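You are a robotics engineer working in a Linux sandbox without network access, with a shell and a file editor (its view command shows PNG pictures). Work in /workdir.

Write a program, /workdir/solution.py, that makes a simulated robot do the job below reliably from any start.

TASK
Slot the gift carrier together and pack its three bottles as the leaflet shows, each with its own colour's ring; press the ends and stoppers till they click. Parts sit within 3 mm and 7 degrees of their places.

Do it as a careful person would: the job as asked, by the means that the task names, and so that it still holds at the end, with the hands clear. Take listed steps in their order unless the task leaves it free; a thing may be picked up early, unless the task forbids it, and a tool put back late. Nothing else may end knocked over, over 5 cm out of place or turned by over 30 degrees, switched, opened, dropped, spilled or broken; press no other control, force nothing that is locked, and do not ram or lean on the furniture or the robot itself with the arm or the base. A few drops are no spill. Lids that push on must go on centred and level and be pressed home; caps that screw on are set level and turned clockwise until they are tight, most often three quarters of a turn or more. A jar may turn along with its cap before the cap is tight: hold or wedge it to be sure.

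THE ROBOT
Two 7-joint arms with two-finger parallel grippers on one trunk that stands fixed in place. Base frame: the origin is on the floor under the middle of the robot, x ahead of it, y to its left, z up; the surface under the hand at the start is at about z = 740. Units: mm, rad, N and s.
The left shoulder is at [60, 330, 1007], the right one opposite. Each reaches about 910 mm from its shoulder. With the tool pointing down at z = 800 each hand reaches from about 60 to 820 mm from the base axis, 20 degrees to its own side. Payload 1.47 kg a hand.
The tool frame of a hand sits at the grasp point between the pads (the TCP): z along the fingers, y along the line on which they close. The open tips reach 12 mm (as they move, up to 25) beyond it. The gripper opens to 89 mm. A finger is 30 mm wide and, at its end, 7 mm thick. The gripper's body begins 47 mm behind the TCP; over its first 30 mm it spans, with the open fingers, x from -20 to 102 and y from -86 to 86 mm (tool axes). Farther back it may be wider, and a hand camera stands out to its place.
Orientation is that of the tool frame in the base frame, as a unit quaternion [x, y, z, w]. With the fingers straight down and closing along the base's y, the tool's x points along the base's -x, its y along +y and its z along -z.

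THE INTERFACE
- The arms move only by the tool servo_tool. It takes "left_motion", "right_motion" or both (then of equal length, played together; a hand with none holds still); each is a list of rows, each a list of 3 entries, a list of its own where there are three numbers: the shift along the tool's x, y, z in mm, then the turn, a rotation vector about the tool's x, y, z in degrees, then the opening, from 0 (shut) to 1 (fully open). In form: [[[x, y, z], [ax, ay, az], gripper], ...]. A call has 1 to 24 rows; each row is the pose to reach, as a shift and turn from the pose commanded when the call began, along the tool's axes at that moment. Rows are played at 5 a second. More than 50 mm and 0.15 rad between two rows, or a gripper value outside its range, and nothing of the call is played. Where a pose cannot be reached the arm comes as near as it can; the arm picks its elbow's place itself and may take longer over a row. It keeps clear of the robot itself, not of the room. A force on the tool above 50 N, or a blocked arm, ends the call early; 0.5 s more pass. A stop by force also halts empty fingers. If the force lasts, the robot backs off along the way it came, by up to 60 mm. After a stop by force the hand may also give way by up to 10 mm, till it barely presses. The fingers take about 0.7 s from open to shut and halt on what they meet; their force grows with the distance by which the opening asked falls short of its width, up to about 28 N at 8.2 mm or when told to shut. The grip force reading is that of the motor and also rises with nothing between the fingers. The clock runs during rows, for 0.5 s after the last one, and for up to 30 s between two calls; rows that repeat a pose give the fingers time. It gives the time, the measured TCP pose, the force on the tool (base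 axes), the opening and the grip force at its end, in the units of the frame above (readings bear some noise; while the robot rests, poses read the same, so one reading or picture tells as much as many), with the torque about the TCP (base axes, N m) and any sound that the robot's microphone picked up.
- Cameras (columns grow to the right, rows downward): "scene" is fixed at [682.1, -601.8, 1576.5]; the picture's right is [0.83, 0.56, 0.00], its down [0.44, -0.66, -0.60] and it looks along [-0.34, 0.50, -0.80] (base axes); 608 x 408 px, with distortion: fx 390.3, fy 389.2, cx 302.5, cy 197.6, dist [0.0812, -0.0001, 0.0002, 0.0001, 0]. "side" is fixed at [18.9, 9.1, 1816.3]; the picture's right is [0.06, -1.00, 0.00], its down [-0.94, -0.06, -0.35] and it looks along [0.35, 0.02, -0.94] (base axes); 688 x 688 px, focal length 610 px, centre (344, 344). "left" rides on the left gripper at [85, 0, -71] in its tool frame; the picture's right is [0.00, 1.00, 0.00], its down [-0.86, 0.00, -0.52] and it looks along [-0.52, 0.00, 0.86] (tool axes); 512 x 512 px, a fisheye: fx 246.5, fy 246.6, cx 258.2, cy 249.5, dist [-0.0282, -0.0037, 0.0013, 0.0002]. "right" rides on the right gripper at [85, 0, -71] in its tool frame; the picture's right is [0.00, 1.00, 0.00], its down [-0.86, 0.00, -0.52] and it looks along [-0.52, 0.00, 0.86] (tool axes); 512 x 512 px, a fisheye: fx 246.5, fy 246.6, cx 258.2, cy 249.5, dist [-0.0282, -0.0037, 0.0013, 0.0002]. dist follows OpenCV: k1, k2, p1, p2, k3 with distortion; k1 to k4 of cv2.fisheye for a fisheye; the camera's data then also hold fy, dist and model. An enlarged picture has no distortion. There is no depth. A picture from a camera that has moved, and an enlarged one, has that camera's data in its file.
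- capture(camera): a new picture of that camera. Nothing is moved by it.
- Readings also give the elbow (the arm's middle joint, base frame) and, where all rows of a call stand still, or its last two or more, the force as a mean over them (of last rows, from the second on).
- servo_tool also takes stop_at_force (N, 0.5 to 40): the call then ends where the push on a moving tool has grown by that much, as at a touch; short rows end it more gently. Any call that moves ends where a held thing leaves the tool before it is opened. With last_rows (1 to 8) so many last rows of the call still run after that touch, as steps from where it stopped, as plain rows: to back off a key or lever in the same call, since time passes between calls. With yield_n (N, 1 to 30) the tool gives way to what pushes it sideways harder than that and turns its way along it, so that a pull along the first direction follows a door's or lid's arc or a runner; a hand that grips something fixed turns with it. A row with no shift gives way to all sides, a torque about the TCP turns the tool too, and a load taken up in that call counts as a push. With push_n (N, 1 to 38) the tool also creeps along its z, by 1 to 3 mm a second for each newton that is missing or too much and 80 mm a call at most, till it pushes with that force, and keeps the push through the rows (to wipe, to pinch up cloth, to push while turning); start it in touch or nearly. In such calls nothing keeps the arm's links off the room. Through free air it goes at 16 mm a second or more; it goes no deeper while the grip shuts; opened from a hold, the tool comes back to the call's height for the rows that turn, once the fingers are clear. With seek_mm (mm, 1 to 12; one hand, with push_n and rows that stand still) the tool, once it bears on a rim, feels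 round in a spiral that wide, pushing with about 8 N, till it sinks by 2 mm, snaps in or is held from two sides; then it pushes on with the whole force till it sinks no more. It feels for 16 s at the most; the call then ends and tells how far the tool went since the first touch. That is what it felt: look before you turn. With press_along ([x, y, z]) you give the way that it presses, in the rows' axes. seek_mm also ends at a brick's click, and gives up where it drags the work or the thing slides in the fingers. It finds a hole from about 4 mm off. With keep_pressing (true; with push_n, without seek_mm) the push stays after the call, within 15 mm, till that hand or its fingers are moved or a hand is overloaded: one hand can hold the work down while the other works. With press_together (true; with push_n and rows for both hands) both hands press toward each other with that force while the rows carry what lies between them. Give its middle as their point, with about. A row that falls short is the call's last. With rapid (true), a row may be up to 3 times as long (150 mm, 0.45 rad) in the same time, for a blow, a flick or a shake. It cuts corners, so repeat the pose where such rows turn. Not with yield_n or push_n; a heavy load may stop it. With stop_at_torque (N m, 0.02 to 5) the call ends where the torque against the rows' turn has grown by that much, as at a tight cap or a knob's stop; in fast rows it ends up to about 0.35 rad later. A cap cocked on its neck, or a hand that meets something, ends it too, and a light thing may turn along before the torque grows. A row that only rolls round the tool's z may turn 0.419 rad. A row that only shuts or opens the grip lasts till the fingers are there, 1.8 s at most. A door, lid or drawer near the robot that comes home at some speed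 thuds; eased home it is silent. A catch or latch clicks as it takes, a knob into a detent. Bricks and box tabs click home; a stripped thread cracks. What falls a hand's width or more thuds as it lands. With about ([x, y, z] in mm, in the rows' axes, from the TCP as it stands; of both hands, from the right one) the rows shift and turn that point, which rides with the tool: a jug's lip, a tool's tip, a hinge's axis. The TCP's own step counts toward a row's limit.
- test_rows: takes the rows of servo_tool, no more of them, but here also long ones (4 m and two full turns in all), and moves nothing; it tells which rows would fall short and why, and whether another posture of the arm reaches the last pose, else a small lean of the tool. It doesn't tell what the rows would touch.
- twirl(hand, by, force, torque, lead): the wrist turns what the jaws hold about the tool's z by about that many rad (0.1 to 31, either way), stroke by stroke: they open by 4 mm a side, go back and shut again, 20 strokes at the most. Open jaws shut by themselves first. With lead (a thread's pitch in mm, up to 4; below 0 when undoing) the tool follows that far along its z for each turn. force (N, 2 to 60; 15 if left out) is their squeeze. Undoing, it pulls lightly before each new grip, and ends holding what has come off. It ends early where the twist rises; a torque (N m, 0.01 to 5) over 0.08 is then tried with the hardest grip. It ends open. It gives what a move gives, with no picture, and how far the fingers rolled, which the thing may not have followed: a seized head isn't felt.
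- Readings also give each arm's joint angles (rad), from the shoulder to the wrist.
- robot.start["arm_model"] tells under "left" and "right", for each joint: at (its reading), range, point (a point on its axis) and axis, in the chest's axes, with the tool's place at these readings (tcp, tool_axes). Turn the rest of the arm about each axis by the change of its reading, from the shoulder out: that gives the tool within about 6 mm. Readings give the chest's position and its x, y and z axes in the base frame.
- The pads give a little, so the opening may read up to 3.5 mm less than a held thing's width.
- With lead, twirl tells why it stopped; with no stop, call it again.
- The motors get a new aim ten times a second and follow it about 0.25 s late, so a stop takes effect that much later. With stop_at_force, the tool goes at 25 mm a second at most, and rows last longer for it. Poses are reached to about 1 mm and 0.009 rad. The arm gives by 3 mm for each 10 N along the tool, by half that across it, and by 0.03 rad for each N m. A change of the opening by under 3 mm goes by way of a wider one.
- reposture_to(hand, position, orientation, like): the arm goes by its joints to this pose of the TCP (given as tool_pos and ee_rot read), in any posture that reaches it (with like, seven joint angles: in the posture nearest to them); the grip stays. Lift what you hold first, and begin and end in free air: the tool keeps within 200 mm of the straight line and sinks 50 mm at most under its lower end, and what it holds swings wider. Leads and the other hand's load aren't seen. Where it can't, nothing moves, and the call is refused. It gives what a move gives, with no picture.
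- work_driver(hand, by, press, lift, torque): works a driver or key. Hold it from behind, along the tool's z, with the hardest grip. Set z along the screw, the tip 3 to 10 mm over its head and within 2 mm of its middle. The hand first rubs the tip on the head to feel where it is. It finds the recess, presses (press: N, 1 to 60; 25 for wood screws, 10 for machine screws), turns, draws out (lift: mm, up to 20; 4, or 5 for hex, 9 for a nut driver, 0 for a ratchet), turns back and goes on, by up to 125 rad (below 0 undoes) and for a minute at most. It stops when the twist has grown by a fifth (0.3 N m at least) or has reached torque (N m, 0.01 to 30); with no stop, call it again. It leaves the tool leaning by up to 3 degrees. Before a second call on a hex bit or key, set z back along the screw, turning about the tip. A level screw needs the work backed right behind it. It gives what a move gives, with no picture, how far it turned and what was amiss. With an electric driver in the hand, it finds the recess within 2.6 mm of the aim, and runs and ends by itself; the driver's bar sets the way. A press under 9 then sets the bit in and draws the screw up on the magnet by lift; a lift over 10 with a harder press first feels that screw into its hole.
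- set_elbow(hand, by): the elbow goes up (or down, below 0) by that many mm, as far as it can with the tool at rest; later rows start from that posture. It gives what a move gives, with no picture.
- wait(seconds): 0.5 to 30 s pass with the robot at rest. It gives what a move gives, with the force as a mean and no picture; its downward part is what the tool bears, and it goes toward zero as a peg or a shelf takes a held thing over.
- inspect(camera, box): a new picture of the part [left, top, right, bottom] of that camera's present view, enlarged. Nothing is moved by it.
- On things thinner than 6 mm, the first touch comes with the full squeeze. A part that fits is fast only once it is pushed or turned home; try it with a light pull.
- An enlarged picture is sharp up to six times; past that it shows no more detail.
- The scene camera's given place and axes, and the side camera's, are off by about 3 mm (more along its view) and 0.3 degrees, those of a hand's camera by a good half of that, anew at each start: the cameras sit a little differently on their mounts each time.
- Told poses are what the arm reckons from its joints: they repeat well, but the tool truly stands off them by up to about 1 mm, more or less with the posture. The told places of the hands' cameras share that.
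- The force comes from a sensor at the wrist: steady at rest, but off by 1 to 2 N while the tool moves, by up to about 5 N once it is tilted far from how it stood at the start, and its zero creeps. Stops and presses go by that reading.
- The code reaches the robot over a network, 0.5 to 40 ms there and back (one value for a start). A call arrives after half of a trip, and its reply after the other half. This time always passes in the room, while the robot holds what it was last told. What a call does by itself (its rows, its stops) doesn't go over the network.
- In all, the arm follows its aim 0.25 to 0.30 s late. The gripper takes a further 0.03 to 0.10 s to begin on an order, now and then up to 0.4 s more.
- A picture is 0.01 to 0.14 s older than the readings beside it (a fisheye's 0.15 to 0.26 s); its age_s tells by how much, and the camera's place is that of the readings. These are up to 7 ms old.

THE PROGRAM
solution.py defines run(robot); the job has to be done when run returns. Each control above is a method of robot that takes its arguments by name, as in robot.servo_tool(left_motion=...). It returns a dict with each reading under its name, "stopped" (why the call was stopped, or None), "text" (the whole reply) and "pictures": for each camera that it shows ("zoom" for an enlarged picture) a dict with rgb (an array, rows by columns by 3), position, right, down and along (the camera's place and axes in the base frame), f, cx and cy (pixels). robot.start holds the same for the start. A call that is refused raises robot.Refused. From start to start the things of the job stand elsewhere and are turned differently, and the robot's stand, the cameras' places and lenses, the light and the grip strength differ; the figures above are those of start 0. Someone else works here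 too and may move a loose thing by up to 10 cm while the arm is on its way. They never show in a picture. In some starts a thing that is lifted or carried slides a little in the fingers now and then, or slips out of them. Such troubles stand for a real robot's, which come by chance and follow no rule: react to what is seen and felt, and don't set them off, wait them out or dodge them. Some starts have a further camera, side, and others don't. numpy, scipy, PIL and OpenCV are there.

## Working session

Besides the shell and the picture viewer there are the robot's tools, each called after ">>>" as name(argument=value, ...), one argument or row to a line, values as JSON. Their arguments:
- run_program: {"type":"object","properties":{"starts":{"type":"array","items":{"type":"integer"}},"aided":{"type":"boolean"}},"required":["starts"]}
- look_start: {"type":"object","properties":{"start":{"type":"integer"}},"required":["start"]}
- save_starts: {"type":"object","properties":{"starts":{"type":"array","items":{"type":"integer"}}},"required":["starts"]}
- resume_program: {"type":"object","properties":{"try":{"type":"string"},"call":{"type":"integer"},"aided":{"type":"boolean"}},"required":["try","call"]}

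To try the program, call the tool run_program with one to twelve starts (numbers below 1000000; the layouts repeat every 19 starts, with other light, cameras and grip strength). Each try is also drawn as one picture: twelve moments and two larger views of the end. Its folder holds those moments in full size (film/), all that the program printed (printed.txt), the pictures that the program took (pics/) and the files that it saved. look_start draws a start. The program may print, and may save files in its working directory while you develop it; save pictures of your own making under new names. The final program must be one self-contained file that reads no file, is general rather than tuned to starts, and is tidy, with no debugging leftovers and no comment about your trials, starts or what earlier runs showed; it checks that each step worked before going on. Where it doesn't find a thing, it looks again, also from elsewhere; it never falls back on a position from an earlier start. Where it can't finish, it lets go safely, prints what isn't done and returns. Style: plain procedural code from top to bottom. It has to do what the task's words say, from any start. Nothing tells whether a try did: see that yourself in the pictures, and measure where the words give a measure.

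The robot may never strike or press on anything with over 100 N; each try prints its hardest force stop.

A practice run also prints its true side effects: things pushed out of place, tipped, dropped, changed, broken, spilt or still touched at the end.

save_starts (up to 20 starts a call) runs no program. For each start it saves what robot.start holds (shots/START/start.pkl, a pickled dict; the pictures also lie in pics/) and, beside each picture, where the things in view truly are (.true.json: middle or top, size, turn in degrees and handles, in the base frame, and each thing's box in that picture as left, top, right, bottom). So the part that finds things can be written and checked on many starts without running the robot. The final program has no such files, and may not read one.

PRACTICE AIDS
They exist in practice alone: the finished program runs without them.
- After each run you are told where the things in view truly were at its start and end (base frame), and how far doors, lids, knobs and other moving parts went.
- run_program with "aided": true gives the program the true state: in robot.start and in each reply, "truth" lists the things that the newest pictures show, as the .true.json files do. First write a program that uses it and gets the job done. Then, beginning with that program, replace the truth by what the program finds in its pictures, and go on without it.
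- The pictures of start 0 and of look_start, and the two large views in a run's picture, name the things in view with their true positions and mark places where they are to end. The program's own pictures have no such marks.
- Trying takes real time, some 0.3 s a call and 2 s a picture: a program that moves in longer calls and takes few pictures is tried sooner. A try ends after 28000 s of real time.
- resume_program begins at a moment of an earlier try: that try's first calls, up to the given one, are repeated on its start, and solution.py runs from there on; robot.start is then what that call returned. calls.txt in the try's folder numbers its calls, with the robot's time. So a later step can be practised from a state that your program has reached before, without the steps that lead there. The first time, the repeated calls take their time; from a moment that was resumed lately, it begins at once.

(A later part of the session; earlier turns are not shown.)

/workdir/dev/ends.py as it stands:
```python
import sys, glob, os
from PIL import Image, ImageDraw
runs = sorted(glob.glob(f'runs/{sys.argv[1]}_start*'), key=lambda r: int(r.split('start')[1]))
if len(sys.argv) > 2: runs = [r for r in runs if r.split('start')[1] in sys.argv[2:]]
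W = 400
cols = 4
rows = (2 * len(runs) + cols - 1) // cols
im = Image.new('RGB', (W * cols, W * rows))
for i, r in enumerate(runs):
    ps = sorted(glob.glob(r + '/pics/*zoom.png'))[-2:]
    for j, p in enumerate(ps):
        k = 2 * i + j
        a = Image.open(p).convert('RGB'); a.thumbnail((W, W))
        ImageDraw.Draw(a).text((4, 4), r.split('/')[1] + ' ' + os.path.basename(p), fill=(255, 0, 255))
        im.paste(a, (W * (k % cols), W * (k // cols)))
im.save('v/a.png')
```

>>> run_program(
  starts=[183,184,185,186,187,188,189,190,191,192,193,194],
)

```text
start 183: the program ran to its end; ended at 790 s after 434 calls; force stops 0; side effects: none; picture: runs/045_start183/film.png
truly, at the start (base frame, mm): carrier floor middle [410.0, -111.0, 748.0], turned 139.0 degrees; carrier side middle [375.0, 191.0, 771.0], turned -83.0 degrees; carrier divider middle [571.0, 220.0, 772.0], turned -83.0 degrees; handle peg middle [520.0, 135.0, 763.0], turned -52.0 degrees; carrier side middle [420.0, 197.0, 771.0], turned -83.0 degrees; carrier divider middle [577.0, 175.0, 772.0], turned -83.0 degrees; handle peg middle [490.0, 105.0, 763.0], turned -81.0 degrees; handle bar middle [423.0, -4.0, 746.0], turned 166.0 degrees; red gift bottle middle [580.0, -385.0, 821.0], turned -90.0 degrees; red neck ring middle [425.0, -587.0, 746.0], turned 118.0 degrees; yellow gift bottle middle [580.0, -465.0, 821.0], turned -90.0 degrees; yellow neck ring middle [757.0, -473.0, 746.0], turned -32.0 degrees; blue gift bottle middle [580.0, -305.0, 821.0], turned -90.0 degrees; blue neck ring middle [508.0, -367.0, 752.0], turned 90.0 degrees; carrier end middle [559.0, 316.0, 853.0], turned -83.0 degrees; carrier end middle [565.0, 268.0, 853.0], turned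 -83.0 degrees
truly, at the end (base frame, mm): carrier floor middle [410.0, -111.0, 748.0], turned 139.0 degrees; carrier side middle [431.0, -88.0, 789.0], turned -41.0 degrees; carrier divider middle [387.0, -91.0, 800.0], turned 139.0 degrees; handle peg middle [492.0, -181.0, 943.0], turned -139.0 degrees; carrier side middle [390.0, -135.0, 789.0], turned -41.0 degrees; carrier divider middle [434.0, -132.0, 800.0], turned 139.0 degrees; handle peg middle [330.0, -41.0, 943.0], turned 3.0 degrees; handle bar middle [411.0, -111.0, 938.0], turned 139.0 degrees; red gift bottle middle [364.0, -70.0, 831.0], turned 49.0 degrees; red neck ring middle [365.0, -70.0, 870.0], turned -115.0 degrees; yellow gift bottle middle [412.0, -112.0, 831.0], turned -101.0 degrees; yellow neck ring middle [410.0, -111.0, 870.0], turned -25.0 degrees; blue gift bottle middle [458.0, -151.0, 831.0], turned -131.0 degrees; blue neck ring middle [457.0, -151.0, 870.0], turned 94.0 degrees; carrier end middle [482.0, -173.0, 852.0], turned 139.0 degrees; carrier end middle [339.0, -49.0, 852.0], turned 139.0 degrees

start 184: the program ran to its end; ended at 911 s after 489 calls; force stops 0; side effects: none; picture: runs/045_start184/film.png
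truly, at the start (base frame, mm): carrier floor middle [384.0, 53.0, 748.0], turned 33.0 degrees; carrier side middle [327.0, 295.0, 771.0], turned -90.0 degrees; carrier divider middle [525.0, 299.0, 772.0], turned -90.0 degrees; handle peg middle [624.0, 364.0, 757.0], turned -21.0 degrees; carrier side middle [372.0, 295.0, 771.0], turned -90.0 degrees; carrier divider middle [525.0, 253.0, 772.0], turned -90.0 degrees; handle peg middle [422.0, 340.0, 763.0], turned 22.0 degrees; handle bar middle [448.0, 438.0, 746.0], turned -179.0 degrees; red gift bottle middle [435.0, -99.0, 815.0], turned -66.0 degrees; red neck ring middle [667.0, -362.0, 746.0], turned 53.0 degrees; yellow gift bottle middle [569.0, -493.0, 815.0], turned 37.0 degrees; yellow neck ring middle [572.0, -19.0, 746.0], turned 54.0 degrees; blue gift bottle middle [530.0, -205.0, 821.0], turned -90.0 degrees; blue neck ring middle [475.0, -306.0, 752.0], turned -172.0 degrees; carrier end middle [525.0, 395.0, 853.0], turned -90.0 degrees; carrier end middle [525.0, 347.0, 853.0], turned -90.0 degrees
truly, at the end (base frame, mm): carrier floor middle [385.0, 54.0, 748.0], turned 32.0 degrees; carrier side middle [401.0, 28.0, 789.0], turned 32.0 degrees; carrier divider middle [411.0, 71.0, 800.0], turned -148.0 degrees; handle peg middle [294.0, -1.0, 943.0], turned -153.0 degrees; carrier side middle [368.0, 81.0, 789.0], turned 32.0 degrees; carrier divider middle [359.0, 38.0, 800.0], turned -148.0 degrees; handle peg middle [476.0, 111.0, 943.0], turned 59.0 degrees; handle bar middle [385.0, 55.0, 938.0], turned -148.0 degrees; red gift bottle middle [438.0, 88.0, 831.0], turned 40.0 degrees; red neck ring middle [437.0, 86.0, 870.0], turned 77.0 degrees; yellow gift bottle middle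 [386.0, 56.0, 831.0], turned 99.0 degrees; yellow neck ring middle [386.0, 56.0, 870.0], turned 92.0 degrees; blue gift bottle middle [333.0, 22.0, 831.0], turned 2.0 degrees; blue neck ring middle [332.0, 21.0, 870.0], turned 173.0 degrees; carrier end middle [304.0, 4.0, 852.0], turned -148.0 degrees; carrier end middle [465.0, 104.0, 852.0], turned -148.0 degrees

start 185: the program ran to its end; ended at 845 s after 453 calls; force stops 0; side effects: none; picture: runs/045_start185/film.png
truly, at the start (base frame, mm): carrier floor middle [533.0, 41.0, 748.0], turned 6.0 degrees; carrier side middle [414.0, 260.0, 771.0], turned -87.0 degrees; carrier divider middle [612.0, 274.0, 772.0], turned -87.0 degrees; handle peg middle [808.0, 203.0, 757.0], turned 16.0 degrees; carrier side middle [459.0, 262.0, 771.0], turned -87.0 degrees; carrier divider middle [614.0, 228.0, 772.0], turned -87.0 degrees; handle peg middle [443.0, -62.0, 757.0], turned -29.0 degrees; handle bar middle [514.0, 265.0, 762.0], turned -87.0 degrees; red gift bottle middle [630.0, -335.0, 821.0], turned -90.0 degrees; red neck ring middle [497.0, -513.0, 746.0], turned -134.0 degrees; yellow gift bottle middle [536.0, -103.0, 815.0], turned -43.0 degrees; yellow neck ring middle [412.0, -140.0, 746.0], turned -86.0 degrees; blue gift bottle middle [599.0, -254.0, 821.0], turned -32.0 degrees; blue neck ring middle [383.0, -65.0, 746.0], turned -150.0 degrees; carrier end middle [607.0, 370.0, 853.0], turned -87.0 degrees; carrier end middle [610.0, 322.0, 853.0], turned -87.0 degrees
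truly, at the end (base frame, mm): carrier floor middle [534.0, 41.0, 748.0], turned 6.0 degrees; carrier side middle [537.0, 10.0, 789.0], turned 6.0 degrees; carrier divider middle [565.0, 44.0, 800.0], turned -174.0 degrees; handle peg middle [428.0, 30.0, 943.0], turned 31.0 degrees; carrier side middle [531.0, 72.0, 789.0], turned 6.0 degrees; carrier divider middle [503.0, 37.0, 800.0], turned -174.0 degrees; handle peg middle [640.0, 52.0, 943.0], turned -79.0 degrees; handle bar middle [534.0, 41.0, 938.0], turned 6.0 degrees; red gift bottle middle [596.0, 48.0, 831.0], turned -84.0 degrees; red neck ring middle [596.0, 47.0, 870.0], turned -54.0 degrees; yellow gift bottle middle [535.0, 42.0, 831.0], turned -52.0 degrees; yellow neck ring middle [535.0, 41.0, 870.0], turned -127.0 degrees; blue gift bottle middle [472.0, 35.0, 831.0], turned 139.0 degrees; blue neck ring middle [472.0, 35.0, 870.0], turned -160.0 degrees; carrier end middle [628.0, 51.0, 852.0], turned -174.0 degrees; carrier end middle [440.0, 31.0, 852.0], turned -174.0 degrees

start 186: the program ran to its end; ended at 860 s after 474 calls; force stops 0; side effects: none; picture: runs/045_start186/film.png
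truly, at the start (base frame, mm): carrier floor middle [389.0, 138.0, 748.0], turned -176.0 degrees; carrier side middle [296.0, 363.0, 771.0], turned -89.0 degrees; carrier divider middle [494.0, 370.0, 772.0], turned -89.0 degrees; handle peg middle [467.0, -28.0, 757.0], turned -95.0 degrees; carrier side middle [341.0, 364.0, 771.0], turned -89.0 degrees; carrier divider middle [495.0, 324.0, 772.0], turned -89.0 degrees; handle peg middle [362.0, 34.0, 757.0], turned -155.0 degrees; handle bar middle [396.0, 365.0, 762.0], turned -89.0 degrees; red gift bottle middle [530.0, -185.0, 821.0], turned -90.0 degrees; red neck ring middle [472.0, 20.0, 746.0], turned 92.0 degrees; yellow gift bottle middle [530.0, -265.0, 821.0], turned -90.0 degrees; yellow neck ring middle [343.0, -140.0, 752.0], turned -117.0 degrees; blue gift bottle middle [286.0, 1.0, 815.0], turned -126.0 degrees; blue neck ring middle [580.0, -360.0, 746.0], turned -102.0 degrees; carrier end middle [493.0, 466.0, 853.0], turned -89.0 degrees; carrier end middle [494.0, 418.0, 853.0], turned -89.0 degrees
truly, at the end (base frame, mm): carrier floor middle [390.0, 138.0, 748.0], turned -176.0 degrees; carrier side middle [391.0, 107.0, 789.0], turned -176.0 degrees; carrier divider middle [420.0, 140.0, 800.0], turned -176.0 degrees; handle peg middle [284.0, 131.0, 943.0], turned 168.0 degrees; carrier side middle [387.0, 169.0, 789.0], turned -176.0 degrees; carrier divider middle [359.0, 135.0, 800.0], turned -176.0 degrees; handle peg middle [497.0, 144.0, 943.0], turned -77.0 degrees; handle bar middle [390.0, 138.0, 938.0], turned -176.0 degrees; red gift bottle middle [450.0, 143.0, 831.0], turned -71.0 degrees; red neck ring middle [452.0, 142.0, 870.0], turned 35.0 degrees; yellow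 gift bottle middle [390.0, 139.0, 831.0], turned -86.0 degrees; yellow neck ring middle [391.0, 138.0, 870.0], turned -53.0 degrees; blue gift bottle middle [328.0, 134.0, 831.0], turned 163.0 degrees; blue neck ring middle [329.0, 134.0, 870.0], turned 169.0 degrees; carrier end middle [295.0, 132.0, 852.0], turned -176.0 degrees; carrier end middle [484.0, 144.0, 852.0], turned -176.0 degrees

start 187: the program ran to its end; ended at 816 s after 451 calls; force stops 0; side effects: none; picture: runs/045_start187/film.png
truly, at the start (base frame, mm): carrier floor middle [420.0, 53.0, 748.0], turned 92.0 degrees; carrier side middle [374.0, 333.0, 771.0], turned -89.0 degrees; carrier divider middle [572.0, 339.0, 772.0], turned -89.0 degrees; handle peg middle [614.0, 487.0, 757.0], turned 48.0 degrees; carrier side middle [419.0, 333.0, 771.0], turned -89.0 degrees; carrier divider middle [573.0, 293.0, 772.0], turned -89.0 degrees; handle peg middle [351.0, 318.0, 763.0], turned 168.0 degrees; handle bar middle [501.0, 207.0, 757.0], turned -92.0 degrees; red gift bottle middle [580.0, -235.0, 821.0], turned -90.0 degrees; red neck ring middle [478.0, -390.0, 746.0], turned 79.0 degrees; yellow gift bottle middle [558.0, -315.0, 821.0], turned -123.0 degrees; yellow neck ring middle [455.0, -186.0, 752.0], turned -122.0 degrees; blue gift bottle middle [711.0, -260.0, 815.0], turned 146.0 degrees; blue neck ring middle [596.0, -62.0, 746.0], turned -178.0 degrees; carrier end middle [571.0, 435.0, 853.0], turned -89.0 degrees; carrier end middle [572.0, 387.0, 853.0], turned -89.0 degrees
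truly, at the end (base frame, mm): carrier floor middle [420.0, 53.0, 748.0], turned 93.0 degrees; carrier side middle [451.0, 55.0, 789.0], turned -87.0 degrees; carrier divider middle [419.0, 84.0, 800.0], turned -88.0 degrees; handle peg middle [424.0, -53.0, 943.0], turned -6.0 degrees; carrier side middle [389.0, 52.0, 789.0], turned 93.0 degrees; carrier divider middle [422.0, 22.0, 800.0], turned -88.0 degrees; handle peg middle [416.0, 160.0, 943.0], turned -128.0 degrees; handle bar middle [420.0, 54.0, 938.0], turned -88.0 degrees; red gift bottle middle [418.0, 116.0, 831.0], turned -13.0 degrees; red neck ring middle [418.0, 115.0, 870.0], turned -101.0 degrees; yellow gift bottle middle [421.0, 53.0, 831.0], turned -45.0 degrees; yellow neck ring middle [421.0, 53.0, 870.0], turned -76.0 degrees; blue gift bottle middle [423.0, -9.0, 831.0], turned 59.0 degrees; blue neck ring middle [423.0, -8.0, 870.0], turned -176.0 degrees; carrier end middle [424.0, -41.0, 852.0], turned -88.0 degrees; carrier end middle [416.0, 148.0, 852.0], turned -87.0 degrees

start 188: the program ran to its end; ended at 861 s after 462 calls; force stops 0; side effects: none; picture: runs/045_start188/film.png
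truly, at the start (base frame, mm): carrier floor middle [565.0, 8.0, 748.0], turned 5.0 degrees; carrier side middle [427.0, 345.0, 771.0], turned -90.0 degrees; carrier divider middle [625.0, 349.0, 772.0], turned -90.0 degrees; handle peg middle [671.0, 141.0, 757.0], turned -51.0 degrees; carrier side middle [472.0, 345.0, 771.0], turned -90.0 degrees; carrier divider middle [625.0, 303.0, 772.0], turned -90.0 degrees; handle peg middle [699.0, 99.0, 757.0], turned 115.0 degrees; handle bar middle [527.0, 488.0, 746.0], turned -180.0 degrees; red gift bottle middle [537.0, -258.0, 821.0], turned 13.0 degrees; red neck ring middle [422.0, -416.0, 746.0], turned 69.0 degrees; yellow gift bottle middle [630.0, -315.0, 821.0], turned -90.0 degrees; yellow neck ring middle [519.0, -167.0, 752.0], turned -123.0 degrees; blue gift bottle middle [575.0, 139.0, 815.0], turned -5.0 degrees; blue neck ring middle [555.0, -336.0, 752.0], turned 165.0 degrees; carrier end middle [625.0, 445.0, 853.0], turned -90.0 degrees; carrier end middle [625.0, 397.0, 853.0], turned -90.0 degrees
truly, at the end (base frame, mm): carrier floor middle [567.0, 9.0, 748.0], turned 5.0 degrees; carrier side middle [569.0, -22.0, 789.0], turned -175.0 degrees; carrier divider middle [597.0, 11.0, 800.0], turned -175.0 degrees; handle peg middle [673.0, 17.0, 943.0], turned -13.0 degrees; carrier side middle [564.0, 40.0, 789.0], turned -175.0 degrees; carrier divider middle [536.0, 6.0, 800.0], turned -175.0 degrees; handle peg middle [461.0, 0.0, 943.0], turned -117.0 degrees; handle bar middle [567.0, 8.0, 938.0], turned -175.0 degrees; red gift bottle middle [627.0, 14.0, 831.0], turned -27.0 degrees; red neck ring middle [627.0, 13.0, 870.0], turned 148.0 degrees; yellow gift bottle middle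 [567.0, 8.0, 831.0], turned -70.0 degrees; yellow neck ring middle [566.0, 9.0, 870.0], turned -149.0 degrees; blue gift bottle middle [505.0, 2.0, 831.0], turned -165.0 degrees; blue neck ring middle [505.0, 2.0, 870.0], turned -101.0 degrees; carrier end middle [473.0, 1.0, 852.0], turned -175.0 degrees; carrier end middle [661.0, 17.0, 852.0], turned -175.0 degrees

start 189: the program ran to its end; ended at 1139 s after 640 calls; force stops 0; side effects: none; picture: runs/045_start189/film.png
truly, at the start (base frame, mm): carrier floor middle [538.0, 82.0, 748.0], turned -83.0 degrees; carrier side middle [479.0, 405.0, 771.0], turned -93.0 degrees; carrier divider middle [677.0, 399.0, 772.0], turned -93.0 degrees; handle peg middle [427.0, 112.0, 757.0], turned -61.0 degrees; carrier side middle [524.0, 403.0, 771.0], turned -93.0 degrees; carrier divider middle [675.0, 353.0, 772.0], turned -93.0 degrees; handle peg middle [698.0, 191.0, 757.0], turned 103.0 degrees; handle bar middle [561.0, 105.0, 762.0], turned -90.0 degrees; red gift bottle middle [680.0, -185.0, 821.0], turned -90.0 degrees; red neck ring middle [799.0, -207.0, 746.0], turned 64.0 degrees; yellow gift bottle middle [680.0, -265.0, 821.0], turned -90.0 degrees; yellow neck ring middle [588.0, -391.0, 746.0], turned -173.0 degrees; blue gift bottle middle [680.0, -105.0, 821.0], turned -90.0 degrees; blue neck ring middle [650.0, -26.0, 746.0], turned 116.0 degrees; carrier end middle [682.0, 495.0, 853.0], turned -93.0 degrees; carrier end middle [680.0, 447.0, 853.0], turned -93.0 degrees
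truly, at the end (base frame, mm): carrier floor middle [539.0, 77.0, 748.0], turned -83.0 degrees; carrier side middle [570.0, 81.0, 789.0], turned 97.0 degrees; carrier divider middle [544.0, 46.0, 800.0], turned -83.0 degrees; handle peg middle [525.0, 183.0, 943.0], turned 161.0 degrees; carrier side middle [509.0, 73.0, 789.0], turned 97.0 degrees; carrier divider middle [536.0, 108.0, 800.0], turned -83.0 degrees; handle peg middle [553.0, -28.0, 943.0], turned 32.0 degrees; handle bar middle [539.0, 77.0, 938.0], turned -83.0 degrees; red gift bottle middle [532.0, 139.0, 831.0], turned -8.0 degrees; red neck ring middle [532.0, 138.0, 870.0], turned 164.0 degrees; yellow gift bottle middle [540.0, 78.0, 831.0], turned -8.0 degrees; yellow neck ring middle [539.0, 77.0, 870.0], turned -168.0 degrees; blue gift bottle middle [548.0, 16.0, 831.0], turned -142.0 degrees; blue neck ring middle [548.0, 16.0, 870.0], turned -67.0 degrees; carrier end middle [551.0, -16.0, 852.0], turned -83.0 degrees; carrier end middle [527.0, 171.0, 852.0], turned -82.0 degrees

start 190: the program ran to its end; ended at 852 s after 466 calls; force stops 0; side effects: none; picture: runs/045_start190/film.png
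truly, at the start (base frame, mm): carrier floor middle [338.0, 83.0, 748.0], turned -81.0 degrees; carrier side middle [279.0, 368.0, 771.0], turned -92.0 degrees; carrier divider middle [477.0, 366.0, 772.0], turned -92.0 degrees; handle peg middle [528.0, 80.0, 757.0], turned 109.0 degrees; carrier side middle [324.0, 366.0, 771.0], turned -92.0 degrees; carrier divider middle [476.0, 320.0, 772.0], turned -92.0 degrees; handle peg middle [230.0, 145.0, 757.0], turned 160.0 degrees; handle bar middle [365.0, 64.0, 762.0], turned 56.0 degrees; red gift bottle middle [383.0, -297.0, 821.0], turned -130.0 degrees; red neck ring middle [381.0, -430.0, 746.0], turned -171.0 degrees; yellow gift bottle middle [480.0, -315.0, 821.0], turned -90.0 degrees; yellow neck ring middle [385.0, -155.0, 752.0], turned -90.0 degrees; blue gift bottle middle [480.0, -155.0, 821.0], turned -90.0 degrees; blue neck ring middle [602.0, -311.0, 746.0], turned 39.0 degrees; carrier end middle [480.0, 462.0, 853.0], turned -92.0 degrees; carrier end middle [479.0, 414.0, 853.0], turned -92.0 degrees
truly, at the end (base frame, mm): carrier floor middle [339.0, 81.0, 748.0], turned -81.0 degrees; carrier side middle [370.0, 86.0, 789.0], turned -81.0 degrees; carrier divider middle [334.0, 112.0, 800.0], turned -81.0 degrees; handle peg middle [322.0, 186.0, 943.0], turned -157.0 degrees; carrier side middle [308.0, 77.0, 789.0], turned 99.0 degrees; carrier divider middle [344.0, 51.0, 800.0], turned -81.0 degrees; handle peg middle [356.0, -25.0, 943.0], turned -124.0 degrees; handle bar middle [339.0, 81.0, 938.0], turned -81.0 degrees; red gift bottle middle [330.0, 142.0, 831.0], turned -106.0 degrees; red neck ring middle [329.0, 142.0, 870.0], turned -118.0 degrees; yellow gift bottle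 middle [339.0, 83.0, 831.0], turned -6.0 degrees; yellow neck ring middle [338.0, 82.0, 870.0], turned -111.0 degrees; blue gift bottle middle [350.0, 20.0, 831.0], turned -111.0 degrees; blue neck ring middle [350.0, 19.0, 870.0], turned 142.0 degrees; carrier end middle [354.0, -12.0, 852.0], turned -81.0 degrees; carrier end middle [324.0, 175.0, 852.0], turned -81.0 degrees

start 191: the program ran to its end; ended at 875 s after 466 calls; force stops 0; side effects: none; picture: runs/045_start191/film.png
truly, at the start (base frame, mm): carrier floor middle [548.0, 107.0, 748.0], turned -86.0 degrees; carrier side middle [427.0, 395.0, 771.0], turned -90.0 degrees; carrier divider middle [625.0, 399.0, 772.0], turned -90.0 degrees; handle peg middle [381.0, 391.0, 757.0], turned -133.0 degrees; carrier side middle [472.0, 395.0, 771.0], turned -90.0 degrees; carrier divider middle [625.0, 353.0, 772.0], turned -90.0 degrees; handle peg middle [748.0, 341.0, 757.0], turned 79.0 degrees; handle bar middle [504.0, 174.0, 762.0], turned -18.0 degrees; red gift bottle middle [669.0, 0.0, 815.0], turned -24.0 degrees; red neck ring middle [528.0, -182.0, 752.0], turned -149.0 degrees; yellow gift bottle middle [624.0, -233.0, 821.0], turned 68.0 degrees; yellow neck ring middle [507.0, -84.0, 752.0], turned -179.0 degrees; blue gift bottle middle [613.0, -114.0, 821.0], turned -180.0 degrees; blue neck ring middle [597.0, -386.0, 746.0], turned -40.0 degrees; carrier end middle [625.0, 495.0, 853.0], turned -90.0 degrees; carrier end middle [625.0, 447.0, 853.0], turned -90.0 degrees
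truly, at the end (base frame, mm): carrier floor middle [548.0, 107.0, 748.0], turned -86.0 degrees; carrier side middle [579.0, 108.0, 789.0], turned 94.0 degrees; carrier divider middle [550.0, 75.0, 800.0], turned -86.0 degrees; handle peg middle [542.0, 213.0, 943.0], turned -58.0 degrees; carrier side middle [517.0, 104.0, 789.0], turned 94.0 degrees; carrier divider middle [546.0, 137.0, 800.0], turned -86.0 degrees; handle peg middle [555.0, 1.0, 943.0], turned -4.0 degrees; handle bar middle [548.0, 107.0, 938.0], turned 94.0 degrees; red gift bottle middle [545.0, 167.0, 831.0], turned 115.0 degrees; red neck ring middle [545.0, 169.0, 870.0], turned -25.0 degrees; yellow gift bottle middle [549.0, 107.0, 831.0], turned 132.0 degrees; yellow neck ring middle [549.0, 108.0, 870.0], turned -142.0 degrees; blue gift bottle middle [553.0, 45.0, 831.0], turned 139.0 degrees; blue neck ring middle [554.0, 44.0, 870.0], turned 12.0 degrees; carrier end middle [554.0, 12.0, 852.0], turned -86.0 degrees; carrier end middle [542.0, 201.0, 852.0], turned -86.0 degrees

start 192: the program ran to its end; ended at 846 s after 485 calls; force stops 0; side effects: none; picture: runs/045_start192/film.png
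truly, at the start (base frame, mm): carrier floor middle [530.0, 31.0, 748.0], turned -89.0 degrees; carrier side middle [427.0, 295.0, 771.0], turned -90.0 degrees; carrier divider middle [625.0, 299.0, 772.0], turned -90.0 degrees; handle peg middle [363.0, 325.0, 757.0], turned 59.0 degrees; carrier side middle [472.0, 295.0, 771.0], turned -90.0 degrees; carrier divider middle [625.0, 253.0, 772.0], turned -90.0 degrees; handle peg middle [374.0, 236.0, 757.0], turned -75.0 degrees; handle bar middle [431.0, 19.0, 746.0], turned 78.0 degrees; red gift bottle middle [757.0, -314.0, 815.0], turned -55.0 degrees; red neck ring middle [493.0, -376.0, 752.0], turned 29.0 degrees; yellow gift bottle middle [625.0, -286.0, 821.0], turned -32.0 degrees; yellow neck ring middle [646.0, -376.0, 752.0], turned -131.0 degrees; blue gift bottle middle [639.0, 49.0, 815.0], turned 71.0 degrees; blue neck ring middle [619.0, -200.0, 752.0], turned -80.0 degrees; carrier end middle [625.0, 395.0, 853.0], turned -90.0 degrees; carrier end middle [625.0, 347.0, 853.0], turned -90.0 degrees
truly, at the end (base frame, mm): carrier floor middle [537.0, -22.0, 748.0], turned -89.0 degrees; carrier side middle [569.0, -22.0, 789.0], turned -89.0 degrees; carrier divider middle [538.0, 9.0, 800.0], turned 91.0 degrees; handle peg middle [538.0, -129.0, 943.0], turned -77.0 degrees; carrier side middle [507.0, -23.0, 789.0], turned -89.0 degrees; carrier divider middle [538.0, -53.0, 800.0], turned -89.0 degrees; handle peg middle [536.0, 84.0, 943.0], turned -3.0 degrees; handle bar middle [537.0, -23.0, 938.0], turned 91.0 degrees; red gift bottle middle [537.0, 41.0, 831.0], turned 35.0 degrees; red neck ring middle [538.0, 39.0, 870.0], turned 179.0 degrees; yellow gift bottle middle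 [538.0, -22.0, 831.0], turned 43.0 degrees; yellow neck ring middle [538.0, -22.0, 870.0], turned -82.0 degrees; blue gift bottle middle [540.0, -85.0, 831.0], turned 25.0 degrees; blue neck ring middle [540.0, -85.0, 870.0], turned -74.0 degrees; carrier end middle [538.0, -117.0, 852.0], turned -89.0 degrees; carrier end middle [537.0, 72.0, 852.0], turned -89.0 degrees

start 193: the program ran to its end; ended at 1183 s after 564 calls; force stops 0; side effects: none; picture: runs/045_start193/film.png
truly, at the start (base frame, mm): carrier floor middle [590.0, 76.0, 748.0], turned -92.0 degrees; carrier side middle [480.0, 369.0, 771.0], turned -92.0 degrees; carrier divider middle [678.0, 368.0, 772.0], turned -92.0 degrees; handle peg middle [484.0, 164.0, 757.0], turned -7.0 degrees; carrier side middle [525.0, 368.0, 771.0], turned -92.0 degrees; carrier divider middle [677.0, 322.0, 772.0], turned -92.0 degrees; handle peg middle [869.0, 332.0, 757.0], turned -171.0 degrees; handle bar middle [575.0, 164.0, 762.0], turned -100.0 degrees; red gift bottle middle [808.0, -212.0, 815.0], turned 94.0 degrees; red neck ring middle [500.0, -278.0, 752.0], turned -53.0 degrees; yellow gift bottle middle [706.0, 4.0, 815.0], turned -21.0 degrees; yellow neck ring middle [725.0, 168.0, 746.0], turned 27.0 degrees; blue gift bottle middle [696.0, 82.0, 815.0], turned -89.0 degrees; blue neck ring middle [595.0, -209.0, 752.0], turned -84.0 degrees; carrier end middle [681.0, 464.0, 853.0], turned -92.0 degrees; carrier end middle [679.0, 416.0, 853.0], turned -92.0 degrees
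truly, at the end (base frame, mm): carrier floor middle [591.0, 76.0, 748.0], turned -91.0 degrees; carrier side middle [622.0, 75.0, 789.0], turned -91.0 degrees; carrier divider middle [590.0, 45.0, 800.0], turned -92.0 degrees; handle peg middle [593.0, 183.0, 943.0], turned 29.0 degrees; carrier side middle [560.0, 77.0, 789.0], turned 89.0 degrees; carrier divider middle [592.0, 107.0, 800.0], turned -92.0 degrees; handle peg middle [587.0, -31.0, 943.0], turned 43.0 degrees; handle bar middle [590.0, 76.0, 938.0], turned -92.0 degrees; red gift bottle middle [593.0, 138.0, 831.0], turned 167.0 degrees; red neck ring middle [592.0, 138.0, 870.0], turned -71.0 degrees; yellow gift bottle middle [591.0, 74.0, 831.0], turned -68.0 degrees; yellow neck ring middle [591.0, 77.0, 870.0], turned -103.0 degrees; blue gift bottle middle [589.0, 15.0, 831.0], turned -165.0 degrees; blue neck ring middle [590.0, 14.0, 870.0], turned -14.0 degrees; carrier end middle [588.0, -18.0, 852.0], turned -91.0 degrees; carrier end middle [593.0, 171.0, 852.0], turned -92.0 degrees

start 194: the program ran to its end; ended at 809 s after 437 calls; force stops 0; side effects: none; picture: runs/045_start194/film.png
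truly, at the start (base frame, mm): carrier floor middle [438.0, 67.0, 748.0], turned -91.0 degrees; carrier side middle [327.0, 345.0, 771.0], turned -90.0 degrees; carrier divider middle [525.0, 349.0, 772.0], turned -90.0 degrees; handle peg middle [273.0, 451.0, 757.0], turned 22.0 degrees; carrier side middle [372.0, 345.0, 771.0], turned -90.0 degrees; carrier divider middle [525.0, 303.0, 772.0], turned -90.0 degrees; handle peg middle [338.0, 152.0, 757.0], turned -95.0 degrees; handle bar middle [372.0, 191.0, 746.0], turned -179.0 degrees; red gift bottle middle [323.0, 80.0, 815.0], turned -57.0 degrees; red neck ring middle [303.0, -2.0, 746.0], turned 8.0 degrees; yellow gift bottle middle [513.0, -221.0, 821.0], turned 164.0 degrees; yellow neck ring middle [340.0, -434.0, 746.0], turned -27.0 degrees; blue gift bottle middle [412.0, -210.0, 821.0], turned 180.0 degrees; blue neck ring middle [581.0, -45.0, 746.0], turned 105.0 degrees; carrier end middle [525.0, 445.0, 853.0], turned -90.0 degrees; carrier end middle [525.0, 397.0, 853.0], turned -90.0 degrees
truly, at the end (base frame, mm): carrier floor middle [438.0, 67.0, 748.0], turned -91.0 degrees; carrier side middle [469.0, 67.0, 789.0], turned 89.0 degrees; carrier divider middle [439.0, 98.0, 800.0], turned -90.0 degrees; handle peg middle [436.0, -40.0, 943.0], turned -101.0 degrees; carrier side middle [407.0, 67.0, 789.0], turned 89.0 degrees; carrier divider middle [438.0, 36.0, 800.0], turned -90.0 degrees; handle peg middle [439.0, 172.0, 943.0], turned -58.0 degrees; handle bar middle [437.0, 66.0, 938.0], turned -91.0 degrees; red gift bottle middle [438.0, 129.0, 831.0], turned 18.0 degrees; red neck ring middle [438.0, 130.0, 870.0], turned -40.0 degrees; yellow gift bottle middle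 [438.0, 68.0, 831.0], turned -137.0 degrees; yellow neck ring middle [438.0, 67.0, 870.0], turned 73.0 degrees; blue gift bottle middle [437.0, 6.0, 831.0], turned -106.0 degrees; blue neck ring middle [438.0, 5.0, 870.0], turned 75.0 degrees; carrier end middle [436.0, -28.0, 852.0], turned -91.0 degrees; carrier end middle [439.0, 161.0, 852.0], turned -90.0 degrees
```

```bash
cd /workdir && for d in runs/045_*; do echo -n "$(basename $d):[$(cat $d/printed.txt | head -3)] "; done; echo; python3 dev/ends.py 045
cat > dev/meas.py <<'EOF'
"""offsets from the seats, from the true end positions: floor x y yaw, then red/yellow/blue bottle+ring, bar, pegs"""
import numpy as np
D={171:(338,81,-81, 328,143,329,142,339,82,339,82,349,19,349,18, 338,81, 320,186,355,-24),
172:(548,106,-86, 544,167,544,167,549,107,550,105,553,45,553,44, 548,105, 541,211,555,-2),
173:(530,30,-88, 528,92,528,91,531,31,531,30,534,-32,534,-32, 530,29, 527,136,534,-77),
174:(590,76,-91, 593,138,592,137,591,75,591,75,590,13,590,13, 590,76, 593,183,588,-30),
175:(438,69,-91, 440,130,441,131,439,69,439,68,437,7,437,9, 438,68, 439,175,437,-38),
176:(424,13,104, 410,73,411,72,425,13,426,12,439,-49,439,-48, 424,13, 399,117,449,-90),
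177:(595,-95,-90, 594,-33,596,-32,595,-95,595,-95,595,-157,595,-157, 595,-96, 594,11,596,-202),
178:(571,15,-90, 573,78,574,77,572,16,572,15,572,-47,572,-48, 572,16, 573,123,571,-91),
179:(540,33,-173, 602,41,601,40,541,33,541,31,479,26,479,25, 539,33, 645,46,433,21),
180:(391,-123,-175, 452,-117,454,-117,392,-123,392,-123,330,-129,330,-129, 392,-123, 498,-113,286,-134),
181:(419,73,180, 482,72,480,73,420,73,420,72,357,73,358,74, 419,73, 525,72,312,73),
182:(444,65,-90, 444,126,445,125,445,65,445,65,445,2,445,2, 444,65, 444,171,443,-42),
183:(410,-111,139, 364,-70,365,-70,412,-112,410,-111,458,-151,457,-151, 411,-111, 330,-41,492,-181),
184:(385,54,32, 438,88,437,86,386,56,386,56,333,22,332,21, 385,55, 476,111,294,-1),
185:(534,41,6, 596,48,596,47,535,42,535,41,472,35,472,35, 534,41, 640,52,428,30),
186:(390,138,-176, 450,143,452,142,390,139,391,138,328,134,329,134, 390,138, 497,144,284,131),
187:(420,53,93, 418,116,418,115,421,53,421,53,423,-9,423,-8, 420,54, 416,160,424,-53),
188:(567,9,5, 627,14,627,13,567,8,566,9,505,2,505,2, 567,8, 673,17,461,0),
189:(539,77,-83, 532,139,532,138,540,78,539,77,548,16,548,16, 539,77, 525,183,553,-28),
190:(339,81,-81, 330,142,329,142,339,83,338,82,350,20,350,19, 339,81, 322,186,356,-25),
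191:(548,107,-86, 545,167,545,169,549,107,549,108,553,45,554,44, 548,107, 542,213,555,1),
192:(537,-22,-89, 537,41,538,39,538,-22,538,-22,540,-85,540,-85, 537,-23, 536,84,538,-129),
193:(591,76,-91, 593,138,592,138,591,74,591,77,589,15,590,14, 590,76, 593,183,587,-31),
194:(438,67,-91, 438,129,438,130,438,68,438,67,437,6,438,5, 437,66, 439,172,436,-40)}
for s,d in D.items():
    f=np.array(d[:2]); a=np.radians(d[2]); u=np.array([np.cos(a),np.sin(a)]); P=np.array(d[3:]).reshape(-1,2)-f
    if P[0]@u<0: u=-u
    E=np.linalg.norm(P-np.outer([62,62,0,0,-62,-62,0,106.6,-106.6],u),axis=1)
    print(s,'bottles',E[0:6:2].round(1),'rings',E[1:6:2].round(1),'ring-bottle',np.linalg.norm(P[0:6:2]-P[1:6:2],axis=1).round(1),'bar',E[6].round(1),'pegs',E[7:].round(1))
EOF
python3 dev/meas.py
```

```text
045_start183:[] 045_start184:[] 045_start185:[] 045_start186:[] 045_start187:[] 045_start188:[] 045_start189:[] 045_start190:[] 045_start191:[] 045_start192:[] 045_start193:[] 045_start194:[] 
171 bottles [0.8 1.4 1.5] rings [0.7 1.4 2.2] ring-bottle [1.4 0.  1. ] bar 0.0 pegs [1.4 0.4]
172 bottles [0.9 1.4 1.1] rings [0.9 2.2 0.7] ring-bottle [0.  2.2 1. ] bar 1.0 pegs [1.4 1.7]
173 bottles [0.2 1.4 1.8] rings [1.  1.  1.8] ring-bottle [1. 1. 0.] bar 1.0 pegs [0.9 0.5]
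174 bottles [1.9 1.4 1.5] rings [1.4 1.4 1.5] ring-bottle [1.4 0.  0. ] bar 0.0 pegs [1.2 0.6]
175 bottles [1.4 1.  0.1] rings [1.9 1.4 2. ] ring-bottle [1.4 1.  2. ] bar 1.0 pegs [1. 1.]
176 bottles [1.  1.  1.8] rings [2.3 2.2 0.8] ring-bottle [1.4 1.4 1. ] bar 0.0 pegs [1.  0.9]
177 bottles [1. 0. 0.] rings [1.4 0.  0. ] ring-bottle [2.2 0.  0. ] bar 1.0 pegs [1.2 1.1]
178 bottles [2.2 1.4 1. ] rings [3.  1.  1.4] ring-bottle [1.4 1.  1. ] bar 1.4 pegs [2.4 0.6]
179 bottles [0.6 1.  0.8] rings [0.8 2.2 0.7] ring-bottle [1.4 2.  1. ] bar 1.0 pegs [0.8 1.6]
180 bottles [1. 1. 1.] rings [1.4 1.  1. ] ring-bottle [2. 0. 0.] bar 1.0 pegs [1.1 2.1]
181 bottles [1.4 1.  0. ] rings [1.  1.4 1.4] ring-bottle [2.2 1.  1.4] bar 0.0 pegs [1.2 0.4]
182 bottles [1.  1.  1.4] rings [2.2 1.  1.4] ring-bottle [1.4 0.  0. ] bar 0.0 pegs [0.6 1.1]
183 bottles [0.9 2.2 1.4] rings [1.8 0.  0.7] ring-bottle [1.  2.2 1. ] bar 1.0 pegs [0.5 1.5]
184 bottles [1.2 2.2 1. ] rings [1.  2.2 0.4] ring-bottle [2.2 0.  1.4] bar 1.0 pegs [0.8 1.6]
185 bottles [0.6 1.4 0.6] rings [0.6 1.  0.6] ring-bottle [1. 1. 0.] bar 0.0 pegs [0.1 0.1]
186 bottles [2.  1.  0.4] rings [0.4 1.  0.9] ring-bottle [2.2 1.4 1. ] bar 0.0 pegs [1.6 0.6]
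187 bottles [1.7 1.  0.3] rings [1.2 1.  0.9] ring-bottle [1. 0. 1.] bar 1.0 pegs [1.7 1.6]
188 bottles [1.8 1.  1.6] rings [2.3 1.  1.6] ring-bottle [1.  1.4 0. ] bar 1.0 pegs [1.3 0.3]
189 bottles [0.7 1.4 1.5] rings [0.8 0.  1.5] ring-bottle [1.  1.4 0. ] bar 0.0 pegs [1.  1.3]
190 bottles [0.7 2.  1.3] rings [0.4 1.4 1.5] ring-bottle [1.  1.4 1. ] bar 0.0 pegs [0.4 0.8]
191 bottles [2.3 1.  0.7] rings [1.3 1.4 2. ] ring-bottle [2.  1.  1.4] bar 0.0 pegs [1.5 0.6]
192 bottles [1.5 1.  2.2] rings [2.3 1.  2.2] ring-bottle [2.2 0.  0. ] bar 1.0 pegs [1. 1.]
193 bottles [0.9 2.  1.4] rings [0.1 1.  0.1] ring-bottle [1.  3.  1.4] bar 1.0 pegs [0.4 2.2]
194 bottles [1.1 1.  1. ] rings [1.5 0.  1.1] ring-bottle [1.  1.  1.4] bar 1.4 pegs [1.8 0.4]
```

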